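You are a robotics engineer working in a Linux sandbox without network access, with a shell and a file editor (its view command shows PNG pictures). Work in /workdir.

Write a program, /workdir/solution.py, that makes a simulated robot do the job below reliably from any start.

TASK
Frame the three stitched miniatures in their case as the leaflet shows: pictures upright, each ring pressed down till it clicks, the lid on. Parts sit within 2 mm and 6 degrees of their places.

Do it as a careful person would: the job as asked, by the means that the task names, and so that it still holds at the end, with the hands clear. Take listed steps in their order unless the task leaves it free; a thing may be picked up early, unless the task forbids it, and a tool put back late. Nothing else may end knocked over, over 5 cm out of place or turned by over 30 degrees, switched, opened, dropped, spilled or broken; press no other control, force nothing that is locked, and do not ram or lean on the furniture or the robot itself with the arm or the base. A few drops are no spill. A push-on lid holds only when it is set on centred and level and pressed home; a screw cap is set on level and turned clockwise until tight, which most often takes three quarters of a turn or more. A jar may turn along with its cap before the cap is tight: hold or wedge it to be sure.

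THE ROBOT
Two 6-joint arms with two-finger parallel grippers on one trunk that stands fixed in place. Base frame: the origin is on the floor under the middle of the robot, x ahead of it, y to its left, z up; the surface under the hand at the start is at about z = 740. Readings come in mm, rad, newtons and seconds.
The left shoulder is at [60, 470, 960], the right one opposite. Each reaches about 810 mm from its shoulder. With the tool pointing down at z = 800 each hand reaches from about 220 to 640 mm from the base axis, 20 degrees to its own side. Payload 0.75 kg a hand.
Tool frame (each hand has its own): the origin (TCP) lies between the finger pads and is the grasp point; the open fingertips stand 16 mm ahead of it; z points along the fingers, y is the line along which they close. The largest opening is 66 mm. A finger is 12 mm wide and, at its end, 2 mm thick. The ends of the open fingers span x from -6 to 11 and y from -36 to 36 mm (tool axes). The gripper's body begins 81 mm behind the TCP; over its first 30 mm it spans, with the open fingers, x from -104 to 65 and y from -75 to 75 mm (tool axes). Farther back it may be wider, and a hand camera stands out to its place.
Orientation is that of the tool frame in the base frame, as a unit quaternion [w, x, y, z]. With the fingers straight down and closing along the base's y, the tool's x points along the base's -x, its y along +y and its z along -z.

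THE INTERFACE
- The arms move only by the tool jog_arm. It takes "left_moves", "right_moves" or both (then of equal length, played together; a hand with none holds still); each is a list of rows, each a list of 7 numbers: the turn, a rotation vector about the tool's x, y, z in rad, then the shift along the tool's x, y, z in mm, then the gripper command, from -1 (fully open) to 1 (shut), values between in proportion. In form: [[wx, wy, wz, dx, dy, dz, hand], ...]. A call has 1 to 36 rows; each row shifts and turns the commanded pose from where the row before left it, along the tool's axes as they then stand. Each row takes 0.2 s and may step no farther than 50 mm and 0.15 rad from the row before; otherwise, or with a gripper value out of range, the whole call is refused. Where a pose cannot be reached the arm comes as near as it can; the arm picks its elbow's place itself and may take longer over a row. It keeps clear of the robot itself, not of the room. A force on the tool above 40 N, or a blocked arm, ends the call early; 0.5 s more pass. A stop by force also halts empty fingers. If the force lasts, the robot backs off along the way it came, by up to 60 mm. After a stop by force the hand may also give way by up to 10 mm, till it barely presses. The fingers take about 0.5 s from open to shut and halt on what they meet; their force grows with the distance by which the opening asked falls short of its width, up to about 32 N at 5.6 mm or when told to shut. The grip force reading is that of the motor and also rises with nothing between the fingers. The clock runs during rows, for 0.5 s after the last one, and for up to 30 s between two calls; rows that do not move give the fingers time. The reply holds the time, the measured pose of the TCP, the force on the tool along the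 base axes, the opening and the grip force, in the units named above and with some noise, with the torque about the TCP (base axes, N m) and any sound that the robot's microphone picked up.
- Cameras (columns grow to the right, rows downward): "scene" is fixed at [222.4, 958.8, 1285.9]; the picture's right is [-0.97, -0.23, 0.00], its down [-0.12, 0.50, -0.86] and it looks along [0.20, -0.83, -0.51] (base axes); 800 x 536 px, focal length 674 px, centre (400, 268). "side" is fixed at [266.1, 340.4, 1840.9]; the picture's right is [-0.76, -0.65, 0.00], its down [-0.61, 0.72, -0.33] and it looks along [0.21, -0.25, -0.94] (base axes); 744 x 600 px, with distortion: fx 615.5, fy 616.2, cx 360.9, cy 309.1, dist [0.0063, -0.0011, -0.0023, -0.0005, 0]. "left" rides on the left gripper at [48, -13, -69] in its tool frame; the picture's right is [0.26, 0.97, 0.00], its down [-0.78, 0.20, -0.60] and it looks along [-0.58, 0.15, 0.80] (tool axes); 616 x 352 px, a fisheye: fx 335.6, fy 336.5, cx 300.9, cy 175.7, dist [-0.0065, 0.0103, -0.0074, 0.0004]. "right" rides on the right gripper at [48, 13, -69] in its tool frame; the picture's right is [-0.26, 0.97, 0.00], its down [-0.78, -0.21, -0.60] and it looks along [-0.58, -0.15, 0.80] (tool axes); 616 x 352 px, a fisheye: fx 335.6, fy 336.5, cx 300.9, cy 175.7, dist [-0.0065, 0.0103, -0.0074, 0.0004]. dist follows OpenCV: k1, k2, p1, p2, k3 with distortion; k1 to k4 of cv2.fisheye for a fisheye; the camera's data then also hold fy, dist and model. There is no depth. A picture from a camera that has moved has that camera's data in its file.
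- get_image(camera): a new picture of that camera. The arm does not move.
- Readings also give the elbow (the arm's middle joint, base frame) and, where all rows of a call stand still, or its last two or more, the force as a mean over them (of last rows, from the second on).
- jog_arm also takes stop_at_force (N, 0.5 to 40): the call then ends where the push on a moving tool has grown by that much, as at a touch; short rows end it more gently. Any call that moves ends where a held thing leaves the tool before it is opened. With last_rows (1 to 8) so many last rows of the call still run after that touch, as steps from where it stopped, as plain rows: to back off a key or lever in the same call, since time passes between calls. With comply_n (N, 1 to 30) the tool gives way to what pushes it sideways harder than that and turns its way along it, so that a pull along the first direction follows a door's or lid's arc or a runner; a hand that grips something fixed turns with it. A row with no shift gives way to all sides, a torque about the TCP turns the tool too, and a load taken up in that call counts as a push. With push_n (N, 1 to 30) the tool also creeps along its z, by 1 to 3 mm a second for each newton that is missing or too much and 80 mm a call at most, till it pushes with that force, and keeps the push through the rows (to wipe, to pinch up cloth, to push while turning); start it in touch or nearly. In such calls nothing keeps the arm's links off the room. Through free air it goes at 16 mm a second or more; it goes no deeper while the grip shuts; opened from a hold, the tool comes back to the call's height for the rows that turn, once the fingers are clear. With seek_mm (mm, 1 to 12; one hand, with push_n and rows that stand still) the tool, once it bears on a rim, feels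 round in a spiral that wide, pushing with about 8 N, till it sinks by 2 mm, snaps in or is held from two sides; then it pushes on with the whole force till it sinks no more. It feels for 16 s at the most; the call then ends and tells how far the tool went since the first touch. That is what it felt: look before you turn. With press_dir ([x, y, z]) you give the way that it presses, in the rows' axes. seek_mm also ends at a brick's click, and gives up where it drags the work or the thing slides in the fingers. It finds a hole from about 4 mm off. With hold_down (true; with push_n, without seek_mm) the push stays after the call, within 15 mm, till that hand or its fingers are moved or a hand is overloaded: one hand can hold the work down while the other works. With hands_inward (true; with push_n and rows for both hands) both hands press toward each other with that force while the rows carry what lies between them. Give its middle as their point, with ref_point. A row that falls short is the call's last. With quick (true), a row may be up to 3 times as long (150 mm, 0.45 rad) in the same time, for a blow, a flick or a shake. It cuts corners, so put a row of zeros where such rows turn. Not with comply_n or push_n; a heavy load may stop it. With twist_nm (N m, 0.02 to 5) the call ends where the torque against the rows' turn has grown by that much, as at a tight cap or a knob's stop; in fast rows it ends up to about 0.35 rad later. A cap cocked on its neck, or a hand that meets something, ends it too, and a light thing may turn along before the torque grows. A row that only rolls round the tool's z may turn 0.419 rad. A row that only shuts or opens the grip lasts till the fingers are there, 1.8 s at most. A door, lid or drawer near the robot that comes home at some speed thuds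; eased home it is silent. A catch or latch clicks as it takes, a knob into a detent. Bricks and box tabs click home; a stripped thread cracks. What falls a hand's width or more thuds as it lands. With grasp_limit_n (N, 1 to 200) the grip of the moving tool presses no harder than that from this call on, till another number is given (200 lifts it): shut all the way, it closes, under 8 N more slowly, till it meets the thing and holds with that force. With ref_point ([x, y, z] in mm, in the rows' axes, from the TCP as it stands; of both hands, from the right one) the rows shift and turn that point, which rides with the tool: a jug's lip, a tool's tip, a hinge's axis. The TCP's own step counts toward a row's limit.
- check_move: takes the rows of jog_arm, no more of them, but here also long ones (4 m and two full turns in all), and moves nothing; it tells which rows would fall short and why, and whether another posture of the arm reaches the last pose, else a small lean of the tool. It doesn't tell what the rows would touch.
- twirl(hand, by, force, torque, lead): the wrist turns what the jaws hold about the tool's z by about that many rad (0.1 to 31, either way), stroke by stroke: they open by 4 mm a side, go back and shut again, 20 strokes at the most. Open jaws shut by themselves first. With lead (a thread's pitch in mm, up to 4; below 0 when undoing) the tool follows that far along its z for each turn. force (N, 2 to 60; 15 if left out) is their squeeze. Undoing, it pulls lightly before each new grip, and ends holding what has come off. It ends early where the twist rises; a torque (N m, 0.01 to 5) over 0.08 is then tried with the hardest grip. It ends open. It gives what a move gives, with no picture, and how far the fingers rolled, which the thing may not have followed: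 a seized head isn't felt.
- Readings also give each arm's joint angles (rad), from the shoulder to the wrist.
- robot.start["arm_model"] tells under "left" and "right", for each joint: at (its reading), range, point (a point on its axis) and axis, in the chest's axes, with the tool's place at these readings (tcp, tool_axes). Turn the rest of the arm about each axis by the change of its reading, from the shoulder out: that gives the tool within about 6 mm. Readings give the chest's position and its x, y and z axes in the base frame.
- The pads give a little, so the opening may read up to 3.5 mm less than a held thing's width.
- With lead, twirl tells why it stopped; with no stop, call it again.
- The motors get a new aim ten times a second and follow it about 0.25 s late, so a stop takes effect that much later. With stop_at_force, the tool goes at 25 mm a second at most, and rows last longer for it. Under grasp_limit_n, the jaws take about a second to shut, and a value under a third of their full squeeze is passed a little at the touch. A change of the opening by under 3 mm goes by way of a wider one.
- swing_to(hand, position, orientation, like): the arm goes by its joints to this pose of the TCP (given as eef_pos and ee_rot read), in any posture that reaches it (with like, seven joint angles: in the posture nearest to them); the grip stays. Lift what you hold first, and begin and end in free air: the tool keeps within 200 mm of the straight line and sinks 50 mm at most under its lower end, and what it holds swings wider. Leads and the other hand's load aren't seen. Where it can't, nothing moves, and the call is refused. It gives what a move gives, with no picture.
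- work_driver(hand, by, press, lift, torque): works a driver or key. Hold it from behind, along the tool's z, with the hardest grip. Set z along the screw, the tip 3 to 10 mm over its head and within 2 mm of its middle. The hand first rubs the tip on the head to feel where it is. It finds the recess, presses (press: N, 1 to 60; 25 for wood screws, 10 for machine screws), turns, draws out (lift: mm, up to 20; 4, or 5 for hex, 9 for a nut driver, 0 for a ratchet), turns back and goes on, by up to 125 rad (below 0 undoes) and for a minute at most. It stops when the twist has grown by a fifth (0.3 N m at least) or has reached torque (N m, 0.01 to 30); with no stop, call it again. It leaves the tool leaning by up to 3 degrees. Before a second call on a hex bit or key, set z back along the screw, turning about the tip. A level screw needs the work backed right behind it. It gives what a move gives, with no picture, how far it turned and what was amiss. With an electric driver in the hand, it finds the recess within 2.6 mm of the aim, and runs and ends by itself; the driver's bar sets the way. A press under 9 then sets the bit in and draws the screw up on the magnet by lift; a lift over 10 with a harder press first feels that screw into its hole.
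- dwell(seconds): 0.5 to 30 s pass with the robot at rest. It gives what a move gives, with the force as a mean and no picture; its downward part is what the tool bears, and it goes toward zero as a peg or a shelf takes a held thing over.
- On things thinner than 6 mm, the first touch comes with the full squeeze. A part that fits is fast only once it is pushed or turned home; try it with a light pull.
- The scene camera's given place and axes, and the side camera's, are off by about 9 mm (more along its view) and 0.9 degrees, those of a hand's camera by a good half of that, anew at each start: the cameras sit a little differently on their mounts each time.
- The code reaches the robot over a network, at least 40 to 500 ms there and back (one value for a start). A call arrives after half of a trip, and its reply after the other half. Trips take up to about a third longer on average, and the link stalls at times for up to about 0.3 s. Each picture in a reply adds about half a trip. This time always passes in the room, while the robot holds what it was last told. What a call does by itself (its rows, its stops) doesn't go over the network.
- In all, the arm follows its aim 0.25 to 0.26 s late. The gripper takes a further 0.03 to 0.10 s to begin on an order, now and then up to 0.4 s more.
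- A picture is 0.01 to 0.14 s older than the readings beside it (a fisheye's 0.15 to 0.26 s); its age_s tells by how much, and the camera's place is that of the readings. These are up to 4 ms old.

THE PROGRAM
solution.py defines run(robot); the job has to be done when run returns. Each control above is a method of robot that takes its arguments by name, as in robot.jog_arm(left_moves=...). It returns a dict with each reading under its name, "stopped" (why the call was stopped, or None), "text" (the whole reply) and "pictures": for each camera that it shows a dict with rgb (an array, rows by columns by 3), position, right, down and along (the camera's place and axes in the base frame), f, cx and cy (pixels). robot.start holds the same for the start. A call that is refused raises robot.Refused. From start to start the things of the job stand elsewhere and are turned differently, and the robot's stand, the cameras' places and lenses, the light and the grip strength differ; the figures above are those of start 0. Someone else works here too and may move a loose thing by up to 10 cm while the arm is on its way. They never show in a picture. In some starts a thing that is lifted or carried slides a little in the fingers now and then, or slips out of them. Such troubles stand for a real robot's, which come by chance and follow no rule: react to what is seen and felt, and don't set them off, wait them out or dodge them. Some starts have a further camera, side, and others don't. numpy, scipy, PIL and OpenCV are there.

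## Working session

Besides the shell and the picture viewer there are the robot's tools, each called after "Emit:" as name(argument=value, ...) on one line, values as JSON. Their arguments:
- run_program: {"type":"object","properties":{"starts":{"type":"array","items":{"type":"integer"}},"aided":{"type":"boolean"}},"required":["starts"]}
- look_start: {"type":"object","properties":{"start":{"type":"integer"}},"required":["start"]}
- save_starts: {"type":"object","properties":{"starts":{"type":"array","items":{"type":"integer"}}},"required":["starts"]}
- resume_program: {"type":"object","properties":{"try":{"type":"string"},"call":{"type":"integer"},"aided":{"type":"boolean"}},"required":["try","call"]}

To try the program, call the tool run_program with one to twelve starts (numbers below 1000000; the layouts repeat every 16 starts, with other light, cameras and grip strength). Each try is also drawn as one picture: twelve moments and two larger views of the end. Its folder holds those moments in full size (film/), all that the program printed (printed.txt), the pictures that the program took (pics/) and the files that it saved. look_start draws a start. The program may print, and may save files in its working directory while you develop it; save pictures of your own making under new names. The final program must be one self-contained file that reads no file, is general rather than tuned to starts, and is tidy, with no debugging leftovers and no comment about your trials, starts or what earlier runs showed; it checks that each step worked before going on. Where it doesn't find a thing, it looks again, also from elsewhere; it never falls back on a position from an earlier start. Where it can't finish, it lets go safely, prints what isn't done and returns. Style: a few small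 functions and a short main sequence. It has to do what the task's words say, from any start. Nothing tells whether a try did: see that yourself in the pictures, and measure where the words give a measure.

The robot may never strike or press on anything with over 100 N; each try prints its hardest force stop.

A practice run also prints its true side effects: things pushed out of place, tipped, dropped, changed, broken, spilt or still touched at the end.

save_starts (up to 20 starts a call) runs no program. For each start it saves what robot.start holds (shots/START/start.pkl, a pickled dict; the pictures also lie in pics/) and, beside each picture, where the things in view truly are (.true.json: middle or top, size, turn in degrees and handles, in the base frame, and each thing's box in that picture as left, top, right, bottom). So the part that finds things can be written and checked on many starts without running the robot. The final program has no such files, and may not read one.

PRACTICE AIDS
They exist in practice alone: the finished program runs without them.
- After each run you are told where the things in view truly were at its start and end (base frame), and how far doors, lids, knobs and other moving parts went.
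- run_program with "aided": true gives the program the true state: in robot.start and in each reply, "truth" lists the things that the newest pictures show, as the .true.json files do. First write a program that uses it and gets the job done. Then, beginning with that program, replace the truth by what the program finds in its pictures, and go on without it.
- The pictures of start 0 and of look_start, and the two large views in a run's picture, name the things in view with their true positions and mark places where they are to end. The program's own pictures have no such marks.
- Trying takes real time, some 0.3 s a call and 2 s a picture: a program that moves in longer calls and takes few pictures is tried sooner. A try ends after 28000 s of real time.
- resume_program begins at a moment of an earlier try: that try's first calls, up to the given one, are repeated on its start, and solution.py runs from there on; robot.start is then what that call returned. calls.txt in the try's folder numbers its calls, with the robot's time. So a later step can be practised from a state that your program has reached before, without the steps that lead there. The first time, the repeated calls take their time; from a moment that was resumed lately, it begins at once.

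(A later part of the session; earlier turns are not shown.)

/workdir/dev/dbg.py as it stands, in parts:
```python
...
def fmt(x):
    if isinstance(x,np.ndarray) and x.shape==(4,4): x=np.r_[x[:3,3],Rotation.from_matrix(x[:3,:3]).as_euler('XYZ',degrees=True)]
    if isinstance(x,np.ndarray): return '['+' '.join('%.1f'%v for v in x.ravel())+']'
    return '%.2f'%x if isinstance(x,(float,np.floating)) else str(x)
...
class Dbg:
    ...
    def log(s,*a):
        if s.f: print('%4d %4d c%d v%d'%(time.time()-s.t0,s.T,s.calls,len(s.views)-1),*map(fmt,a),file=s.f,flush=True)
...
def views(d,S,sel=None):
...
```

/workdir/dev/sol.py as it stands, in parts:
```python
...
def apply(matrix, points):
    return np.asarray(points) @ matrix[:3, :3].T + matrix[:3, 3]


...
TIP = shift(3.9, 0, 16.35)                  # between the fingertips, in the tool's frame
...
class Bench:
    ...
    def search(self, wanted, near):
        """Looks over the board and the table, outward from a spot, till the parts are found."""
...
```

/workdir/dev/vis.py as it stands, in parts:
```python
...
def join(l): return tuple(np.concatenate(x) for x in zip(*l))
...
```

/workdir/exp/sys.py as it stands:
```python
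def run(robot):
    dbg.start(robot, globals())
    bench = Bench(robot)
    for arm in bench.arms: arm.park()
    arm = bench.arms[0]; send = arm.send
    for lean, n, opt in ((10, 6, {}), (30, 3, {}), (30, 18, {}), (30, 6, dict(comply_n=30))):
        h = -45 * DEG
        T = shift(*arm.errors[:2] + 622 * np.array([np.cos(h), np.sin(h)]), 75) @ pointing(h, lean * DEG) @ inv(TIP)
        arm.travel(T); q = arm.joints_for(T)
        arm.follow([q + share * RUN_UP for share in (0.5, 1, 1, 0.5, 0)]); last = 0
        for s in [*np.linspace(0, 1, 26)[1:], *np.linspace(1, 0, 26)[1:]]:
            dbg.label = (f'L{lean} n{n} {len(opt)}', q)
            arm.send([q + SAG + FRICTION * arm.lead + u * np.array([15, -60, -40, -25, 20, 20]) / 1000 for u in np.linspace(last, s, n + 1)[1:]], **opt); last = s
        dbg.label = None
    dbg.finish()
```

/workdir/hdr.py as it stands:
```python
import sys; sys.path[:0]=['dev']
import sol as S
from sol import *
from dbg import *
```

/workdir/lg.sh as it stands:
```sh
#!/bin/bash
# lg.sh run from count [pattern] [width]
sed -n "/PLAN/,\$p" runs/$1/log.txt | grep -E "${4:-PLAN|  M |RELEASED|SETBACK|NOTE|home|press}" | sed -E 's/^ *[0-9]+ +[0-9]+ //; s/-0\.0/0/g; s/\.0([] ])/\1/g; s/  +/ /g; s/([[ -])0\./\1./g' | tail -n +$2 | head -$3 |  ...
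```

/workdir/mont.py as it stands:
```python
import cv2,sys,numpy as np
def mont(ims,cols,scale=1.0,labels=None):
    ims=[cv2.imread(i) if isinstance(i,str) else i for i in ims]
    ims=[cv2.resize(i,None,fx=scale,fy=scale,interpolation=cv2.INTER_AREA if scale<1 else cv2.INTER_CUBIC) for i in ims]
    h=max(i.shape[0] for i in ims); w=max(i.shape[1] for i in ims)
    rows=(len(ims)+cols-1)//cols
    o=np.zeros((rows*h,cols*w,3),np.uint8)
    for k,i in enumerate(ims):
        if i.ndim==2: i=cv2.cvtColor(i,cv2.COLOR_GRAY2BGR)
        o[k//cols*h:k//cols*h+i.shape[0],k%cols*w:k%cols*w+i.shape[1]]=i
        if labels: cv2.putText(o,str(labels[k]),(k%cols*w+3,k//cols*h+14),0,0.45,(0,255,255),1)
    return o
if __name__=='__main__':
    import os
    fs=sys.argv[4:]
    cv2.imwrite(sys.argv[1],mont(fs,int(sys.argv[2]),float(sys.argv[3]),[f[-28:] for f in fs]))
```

```bash
cd /workdir; cat > t.py <<'E'
from hdr import *
import re
for s,ids in ((9,[43,44,57,58,59,64,65,66,73,74,75,87,88,89]),(0,range(58,87,3)),(5,range(57,82,3)),(7,range(44,64,3))):
    L={int(re.search(r' v(\d+)',l)[1]):l for l in open(f'runs/014_start{s}/log.txt') if '  M ' in l}
    for v in views(f'runs/014_start{s}',S,ids):
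        T={t[0]:t for t in v.x['tags']}
        if v.id not in L or 'hover' in L[v.id]: continue
        tip=v.x['tool']@TIP;print(s,v.id,re.search(r'M (.*?) case',L[v.id])[1],'tip in part',fmt(apply(inv(T['sight'][3]),tip[:3,3])),'tip z in case %.1f'%apply(inv(T['case'][1]),tip[:3,3])[2],v.x['width'])
E
python3 t.py | sed 's/-0\.0/0/g'; python3 mont.py v/a.jpg 2 0.8 runs/014_start9/o/{065,075}.jpg runs/014_start0/o/087.jpg runs/014_start7/o/056.jpg
```

```text
9 43 down 0.82 [0.5 0.2 1.2 1.1 0.9 1.4] F [0.7 -0.4 5.6] tip in part [0 0.3 2.2] tip z in case 18.4 56.2
9 44 pressed 0.82 [0.5 0.2 1.2 1.1 1.2 2.0] F [-1.0 0.7 8.7] tip in part [0 0.2 2.2] tip z in case 18.4 56.2
9 57 slid 0.82 [0.7 -0.1 3.5 -0.9 1.0 -0.8] F [1.5 -2.6 1.4] tip in part [-0.2 -0.2 2.0] tip z in case 20.4 53.0
9 58 slid 0.75 [-0.8 0.2 3.0 2.1 1.9 0.7] F [-9.7 9.7 1.6] tip in part [-0.3 -0.3 2.0] tip z in case 20.0 53.0
9 59 slid 0.76 [0.0 -0.3 2.9 1.9 1.4 0.2] F [1.6 -2.2 4.0] tip in part [-0.3 -0.3 2.0] tip z in case 19.8 53.0
9 64 slid 0.79 [-0.7 0.0 3.9 0 0.3 -0.1] F [4.7 -5.3 8.6] tip in part [-0.3 -0.3 1.9] tip z in case 20.8 53.0
9 65 slid 0.79 [0 0.3 3.5 -0.1 -0.1 0.1] F [1.6 -2.7 6.9] tip in part [-0.4 -0.4 1.9] tip z in case 20.4 53.0
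9 66 slid 0.79 [1.1 -0.5 3.4 -0.2 1.3 -0.3] F [-13.7 11.9 7.4] tip in part [-0.4 -0.4 1.9] tip z in case 20.3 53.0
9 73 slid 0.84 [-0.3 0.3 3.2 -2.1 -2.7 0] F [-5.5 5.5 1.9] tip in part [-0.1 -0.1 1.8] tip z in case 19.9 53.0
9 74 slid 0.82 [0.3 -0.3 3.2 -2.4 -3.0 -0.1] F [-10.3 11.1 8.0] tip in part [-0.1 -0.1 1.8] tip z in case 20.0 53.0
9 75 slid 0.83 [0.3 -0.2 3.2 -2.4 -3.1 -0.1] F [4.0 -2.5 7.1] tip in part [-0.1 -0.1 1.8] tip z in case 20.0 53.0
9 87 slid 0.83 [0.6 -0.3 3.3 0.0 -1.4 0] F [9.1 -9.6 7.7] tip in part [-0.2 0.8 2.4] tip z in case 20.8 52.8
9 88 slid 0.82 [-0.3 0 2.2 0.1 -1.4 0.0] F [-5.0 6.0 1.8] tip in part [-0.2 0.8 2.4] tip z in case 19.5 52.8
9 89 pressed 0.81 [-0.2 -0.1 2.1 0.1 -1.5 0.0] F [-5.8 7.0 3.7] tip in part [-0.2 0.8 2.4] tip z in case 19.5 52.8
0 58 slid 0.80 [-0.6 -0.3 2.8 -2.0 2.2 0.5] F [3.6 -3.6 5.4] tip in part [0.1 0.2 3.0] tip z in case 20.7 52.4
0 61 slid 0.81 [-0.1 0.2 2.4 -2.6 2.4 -0.3] F [-5.2 3.2 5.9] tip in part [0.1 0.3 2.9] tip z in case 20.4 52.4
0 67 slid 0.80 [0.0 -0.2 2.5 -2.1 0.3 -0.1] F [2.0 -1.3 5.4] tip in part [0.0 0.3 2.4] tip z in case 19.9 52.4
0 76 slid 0.78 [-0.3 -0.3 3.0 -3.2 2.2 -0.2] F [-10.8 7.5 6.7] tip in part [-0.2 0.5 2.4] tip z in case 20.3 52.4
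0 85 slid 0.80 [-0.1 0.1 1.3 -2.5 0.8 -0.4] F [-9.3 5.7 2.0] tip in part [-0.6 0.5 3.1] tip z in case 19.4 52.1
5 57 slid 0.87 [0.2 -2.0 4.1 -0.4 -0.2 -0.3] F [6.4 -6.6 8.7] tip in part [0.3 0.5 1.8] tip z in case 20.9 52.7
5 60 slid 0.87 [0.2 0.1 3.8 -1.0 0.4 -0.2] F [-10.9 10.6 6.7] tip in part [0.3 0.6 1.8] tip z in case 20.5 52.7
5 63 slid 0.86 [-0.5 -0.1 4.2 0.0 0.1 0.4] F [-9.1 9.1 4.6] tip in part [0.2 0.6 1.7] tip z in case 20.9 52.7
5 66 slid 0.85 [-0.2 0.4 3.9 -0.2 0.4 0.1] F [-5.3 3.2 4.6] tip in part [0.2 0.7 1.7] tip z in case 20.6 52.7
5 69 slid 0.86 [-0.2 0.1 4.2 -0.4 -0.4 0.1] F [7.7 -9.2 7.5] tip in part [0.2 0.6 1.7] tip z in case 20.9 52.7
5 72 slid 0.84 [-0.9 0.9 4.2 0.2 0.1 0.5] F [2.4 -1.5 7.4] tip in part [0.2 0.6 1.7] tip z in case 20.9 52.7
5 78 slid 0.87 [-0.1 -0.6 4.3 0 -0.4 0.3] F [9.0 -7.6 8.4] tip in part [0.3 0.6 1.7] tip z in case 21.0 52.7
5 81 slid 0.87 [0.1 0.1 4.2 -0.2 -0.1 0] F [9.0 -10.3 8.4] tip in part [0.3 0.6 1.7] tip z in case 20.9 52.7
7 44 slid 0.80 [-0.2 -1.2 4.0 -1.0 0.3 -0.7] F [4.9 -4.4 8.0] tip in part [-0.3 -0.4 1.8] tip z in case 20.8 56.1
7 47 slid 0.78 [-0.2 -0.3 3.7 -1.5 -0.3 0.4] F [8.4 -9.1 9.1] tip in part [-0.3 -0.5 1.9] tip z in case 20.6 56.1
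7 53 slid 0.77 [0 -1.9 3.9 -1.1 -0.9 1.3] F [-4.4 3.7 5.0] tip in part [-0.2 -0.7 1.8] tip z in case 20.7 56.1
7 56 slid 0.76 [-0.5 -0.4 3.3 -1.3 -0.9 0.4] F [-9.5 8.1 7.1] tip in part [-0.2 -0.8 2.0] tip z in case 20.2 56.1
7 59 slid 0.80 [-0.5 -1.1 3.4 -3.5 -0.1 1.0] F [9.5 -10.1 7.2] tip in part [-0.2 -0.9 1.3] tip z in case 19.7 56.1
7 62 slid 0.80 [0.4 0.1 3.1 -3.5 -0.3 -0.1] F [-8.4 8.7 4.6] tip in part [-0.2 -1.0 1.4] tip z in case 19.5 56.1
```

View /workdir/v/a.jpg

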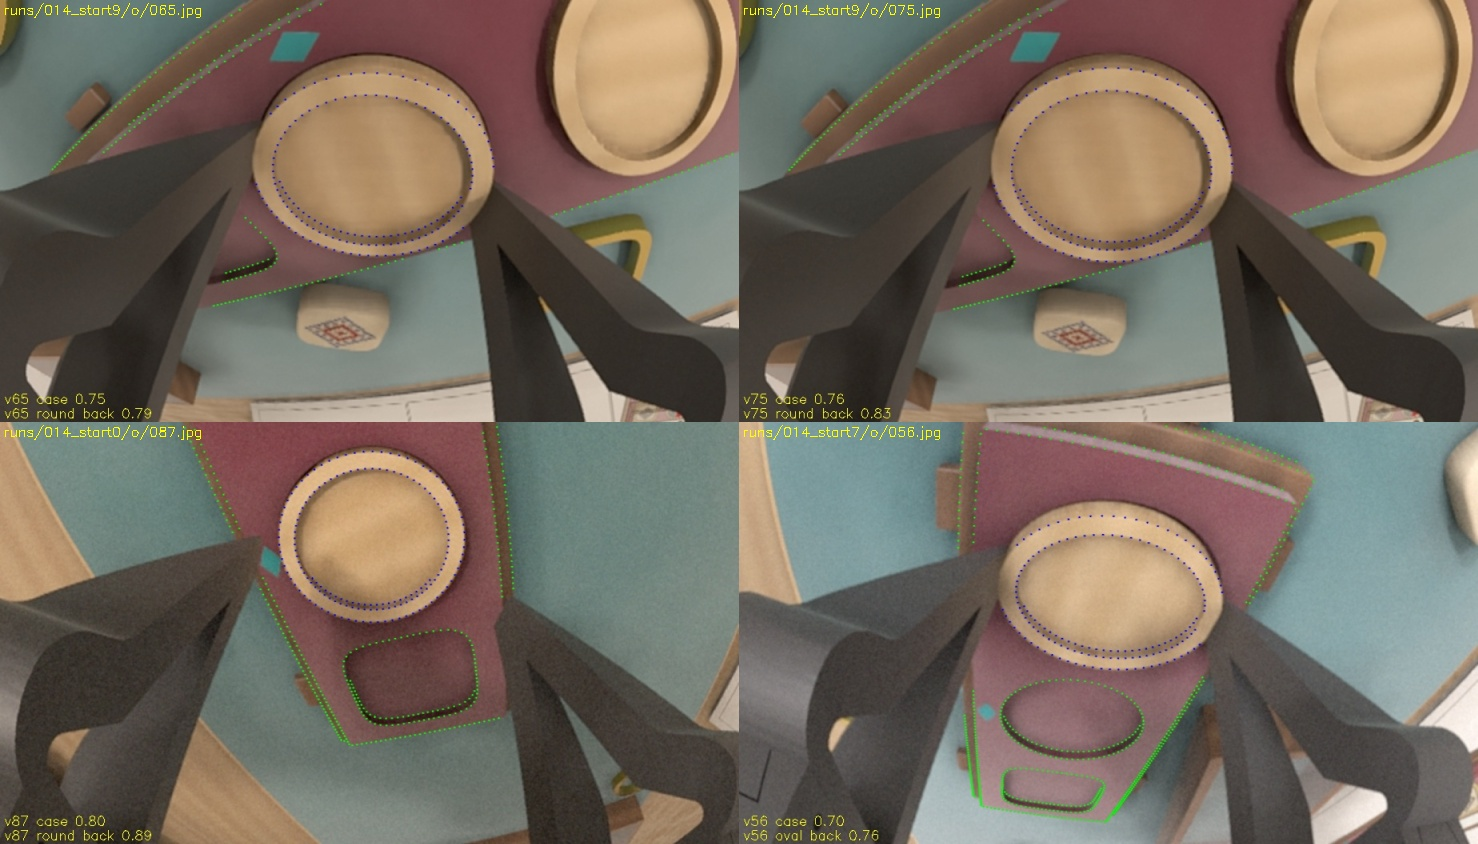

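```bash
cd /workdir; cat > st.py <<'E'
import re,sys,glob
# per seating: measures and outcome
for f in sorted(glob.glob(f'runs/{sys.argv[1]}_*/log.txt')):
    out=[];cur=None
    for l in open(f):
        m=re.search(r'PLAN (.*) (left|right) \S+ lean (\S+)',l)
        if m: cur=[m[1]+'/'+m[3].split('.')[0],'',''];out.append(cur)
        m=re.search(r'  M (\w)',l)
        if m and cur:
            cur[1]+=m[1];t=re.search(r'TRUE\[.* (\S+)\]',l)
            if t and m[1]=='d' and 'round back' in cur[0]: cur[2]='@%.0f'%((float(t[1])+11.25)%22.5-11.25)
        if 'SETBACK' in l and cur: cur[1]+='!'
    print(f.split('/')[1],' | '.join(f'{a}{c} {b}' for a,b,c in out if b)[:520])
E
python3 st.py 014; ./lg.sh 014_start0 1 999 | sed -n '/PLAN lid left/,$p' | head -20;  ./lg.sh 014_start2 1 999 | sed -n '/PLAN lid/,$p' | head -20
```

```text
014_start0 oval back/0 ohhhhdsp | round back/15@-6 ohhhhdsssshhhdsssshhhhdsssshhhhdssp! | round back/0@-8 ohdsp! | round back/0@8 ohdsssshdsp | square back/20 ohdp | posy/0 ohdp | moon/10 ohdp | sampler/20 ohhhhdsp | oval ring/0 ! | oval ring/0 ! | oval ring/0 ! | round ring/10 ohhhhdsp | square ring/20 ohdp | lid/0 ohdsp!!!
014_start2 oval back/10 ohhdssp | round back/0@-8 ohhdp | square back/0 ohhhdp | posy/10 ! | posy/10 ohhdp! | posy/10 ohhdp! | moon/0 ohhhdp | sampler/0 ohdp | oval ring/10 ohhhhdsp! | oval ring/10 ! | oval ring/10 ! | oval ring/15 ohhhdp! | round ring/0 ohdp | square ring/5 ohdp | lid/0 ohdsp!!!!
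014_start4 oval back/0 ohhhhdp | round back/15@-8 ohhdsp | square back/10 ohdsp | posy/0 ! | posy/0 ohhhhdp! | posy/0 ohhhdsp! | posy/0 ohhhhdp | moon/10 ohhhdsp | sampler/10 ohhhhdsp | oval ring/0 ohdp | round ring/20 ohdp | square ring/10 ohhhhdp! | square ring/10 oh! | square ring/10 ohhhhdp! | square ring/10 oh! | lid/20 ohhhhdsssshhh!!!!
014_start5 oval back/10 ohhhhdsp | round back/10@7 ohhhhdsssshdsssshdsssshhhhdssss! | round back/10@-7 ohdsssshhhhdssssh! | round back/10 ! | round back/10 ! | square back/0 ! | square back/0 ! | square back/-5 !!
014_start7 oval back/10 ohhhhdsssshhhhdsssshdssssh! | oval back/10 ! | oval back/10 ! | oval back/10 ! | round back/20 ! | round back/10 ! | round back/10 ! | round back/10 ! | square back/0 ! | square back/0 ! | square back/0 ! | posy/-5 !!!! | moon/20 ! | moon/10 ! | moon/10 ! | moon/10 ! | sampler/0 !! | sampler/0 ! | oval ring/10 ! | oval ring/10 ! | oval ring/10 !!
014_start9 oval back/0 ohhhdp | round back/10@-11 ohhhhdsssshhdsssshhhhdssss! | round back/10@-8 ohhhhdssp! | round back/10@-8 ohhhdsssshhhhdsssshhhhdsssshhhhdssss! | round back/10@4 ohhhhdsssshdsssshhhhdsssshhhhd! | square back/15 ! | square back/15 !!
c903 v248 PLAN lid left .08 lean .00 [0 0 10.9 0 0 0]
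c913 v252 M over .70 [-4.7 -.9 14 .6 .2 -.4] F [-11.2 9.6 .2] case .72 [.7 -.2 .3 -.2 -.3 .2] TRUE[-5 -1 24.9 0 0]
c917 v253 M hover .72 [0 -.3 10.1 -.3 .1 -.2] F [4.3 -4 0] case .80 [.7 -.1 .4 -.2 -.3 .4] TRUE[0 0 20.9 1 0]
c920 v254 M down .79 [-1.9 -.2 7.7 .3 .1 -.2] F [-6.9 6 .3] case .89 [.6 -.1 .2 -.2 -.3 .4] TRUE[-2 0 18.9 0 0]
c922 v255 M slid .84 [.4 -.2 2.3 -.1 -.2 -.3] F [6.8 -5.9 .7] case .86 [.6 0 0 -.1 -.2 .4] TRUE[0 0 12.9 0 0]
c923 v255 home [.9 -.2 2.6] [-4.9 4.2 .8]
c924 v255 press [1.3 -.3 1.9] [6.6 -6.3 3.4]
c925 v255 press [1.1 0 1.9] [1.2 -.9 5.2]
c926 v255 press [1.4 -.3 1.8] [-1.3 .2 6.6]
c927 v255 press [1.6 -.5 1.8] [-2.9 2.1 7.4]
c928 v255 press [1.6 -.6 1.8] [-13 11 7.6]
c929 v255 press [1.9 -.9 1.6] [-14.2 11.9 11.5]
c930 v255 press [2 -1.1 1.6] [-14.7 12.1 12]
c931 v256 M pressed .82 [.7 -.2 1.4 .2 .1 -.2] F [-14.7 12.1 12] case .87 [1.1 -.5 .1 -.1 -.1 .3] TRUE[1 0 11.9 0 0]
c936 v257 RELEASED lid .85 [.8 -.2 1.4 .4 0 0] 0 TRUE[1 0 11.9 0 0]
c936 v257 SETBACK it does not lie right
c1046 v294 SETBACK it is not to be seen
c1154 v330 SETBACK it is not to be seen
c665 v207 PLAN lid right .00 lean .00 [0 0 10.9 0 0 180]
c675 v211 M over .76 [-2.1 -.6 16.9 .1 0 0] F [1.2 .7 .4] case .64 [.4 1 .4 -.1 .1 0] TRUE[-3 -1 27.9 0 -180]
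c681 v212 M hover .73 [1 .8 11.5 .4 -.2 .1] F [2.8 2.5 1.6] case .73 [.4 1.1 .4 -.2 .1 0] TRUE[0 0 22.9 0 -180]
c684 v213 M down .81 [-.3 -.7 6.1 .4 -.2 .1] F [-4 -3.9 1.3] case .87 [.5 1.2 .2 -.3 .3 -.1] TRUE[-1 -1 16.9 0 -180]
c686 v214 M slid .81 [.1 -.5 2.9 .8 -.3 0] F [.3 0 .1] case .89 [.5 .8 .3 -.6 .1 -.1] TRUE[0 -1 13.9 0 -180]
c687 v214 home [.9 -.6 1.8] [-4 -3.6 2.4]
c688 v214 press [1 -.5 1.5] [-6.2 -3.1 2.2]
c689 v214 press [1.1 -.1 1.1] [2.1 1.1 7]
c690 v214 press [1.3 0 1] [.8 1.2 10.1]
c691 v214 press [1.5 .4 1.1] [-11.3 -9.6 8.3]
c692 v214 press [1.7 .6 1] [-11.1 -8.9 10.7]
c693 v214 press [1.6 .5 .9] [-7.8 -7.1 14.4]
c694 v214 press [2 .7 .5] [-10.6 -8.4 15.4]
c695 v214 press [2.6 .5 -.8] [-7.8 -5.9 16.6]
c696 v214 press [2.9 .6 -1.3] [-9.9 -7.5 16.8]
c697 v214 press [3.7 .9 -2.8] [-4.1 -4.1 18.1]
c698 v215 M pressed .61 [.9 -1.6 -1.3 -.2 0 -.2] F [-4.1 -4.1 18.1] case .89 [1.5 1.1 .3 -.6 .1 0] TRUE[1 0 11.9 0 -180]
c703 v216 RELEASED lid .62 [-2.9 1.1 -1.5 .9 1.6 -1] 0 TRUE[1 0 11.9 0 -180]
c703 v216 SETBACK it does not lie right
c800 v253 SETBACK it is not to be seen
```

```bash
cd /workdir; ./lg.sh 014_start4 1 999 "PLAN|  M |RELEASED|SETBACK|NOTE|home|held|width" 200| sed -n '/PLAN square ring/,$p' | head -14;  python3 mont.py v/a.jpg 3 0.62 runs/014_start4/o/{188,192,193,194,195}.jpg runs/014_start2/o/{156,092,216}.jpg runs/014_start4/o/088.jpg
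```

```text
c663 v184 PLAN square ring right .41 lean 10.00 [0 -67.8 22.9 0 0 -90]
c670 v186 width 49.40 50.00 28.20
c672 v187 held .91 [-.2 .2 .6 .7 2.7 -.4] 49.40
c674 v188 M over .87 [-3.1 -2.5 13.7 -1 1 -.5] F [-10.3 -10.8 1.4] case .87 [-1.1 -.8 -.1 .1 0 0] .72 101.00 [-.3 -68.7 20 0 0 -89.4] TRUE[-3 -71 36.4 1 -180]
c683 v189 M hover .88 [-.7 -.2 12.9 .1 -1.5 .4] F [3.8 4.8 1.3] case .85 [-.9 -1.2 -.2 0 -.1 0] .75 105.00 [.3 -68.8 20 0 0 -89.6] TRUE[0 -69 35.4 2 -179]
c692 v190 M hover .86 [-4.5 -5.5 9.6 -.6 -.8 .4] F [-7.7 -7.9 16.5] case .85 [.1 -.1 -.4 0 -.1 .2] .47 83.00 [1.2 -69.3 20 0 0 -88.9] TRUE[-4 -75 32.4 1 -179]
c701 v191 M hover .52 [-25.5 -27.4 1 -5.3 -4 2.9] F [-9.4 -6.7 6.8] case .62 [.2 -1 -.7 .2 -.2 .1] .24 58.84 [2.6 -67.8 20 0 0 -89.2] TRUE[-25 -96 29.4 25 -176]
c710 v192 M hover .57 [-51.6 -52.9 -5.6 -5.1 -.3 1] F [4.5 4.2 -.7] case .80 [-.1 .9 -.7 .3 .7 .2] .08 7.00 [1.3 -69 20 0 0 -89.4] TRUE[-50 -120 21.4 15 -179]
c713 v193 M down .58 [-50.7 -51.6 -7.5 -4.4 -.2 1.2] F [6.8 7.4 .1] case .76 [-.6 -.5 -.9 -.2 .7 .1] .09 8.00 [.7 -69.1 20 0 0 -89.6] TRUE[-50 -120 19.4 15 -179]
c714 v193 home [-53.3 -54.4 -6.8] [-7.2 -7 0]
c725 v194 M pressed .56 [-47.6 -49.3 -9.7 -6 -2.2 1.3] F [-2.2 -3 .9] case .72 [-.5 -.4 -.1 -.1 .7 0] .05 10.00 [.1 -69 20 0 0 -89.6] TRUE[-47 -117 18.4 19 -179]
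c730 v195 RELEASED square ring .56 [51.1 -43.1 -11.2 10 8.9 14.8] 0 TRUE[-42 -122 10.4 22 -160]
c730 v195 SETBACK it does not lie right
c736 v196 PLAN square ring right .31 lean 10.00 [0 -67.8 22.9 0 0 -90]
```

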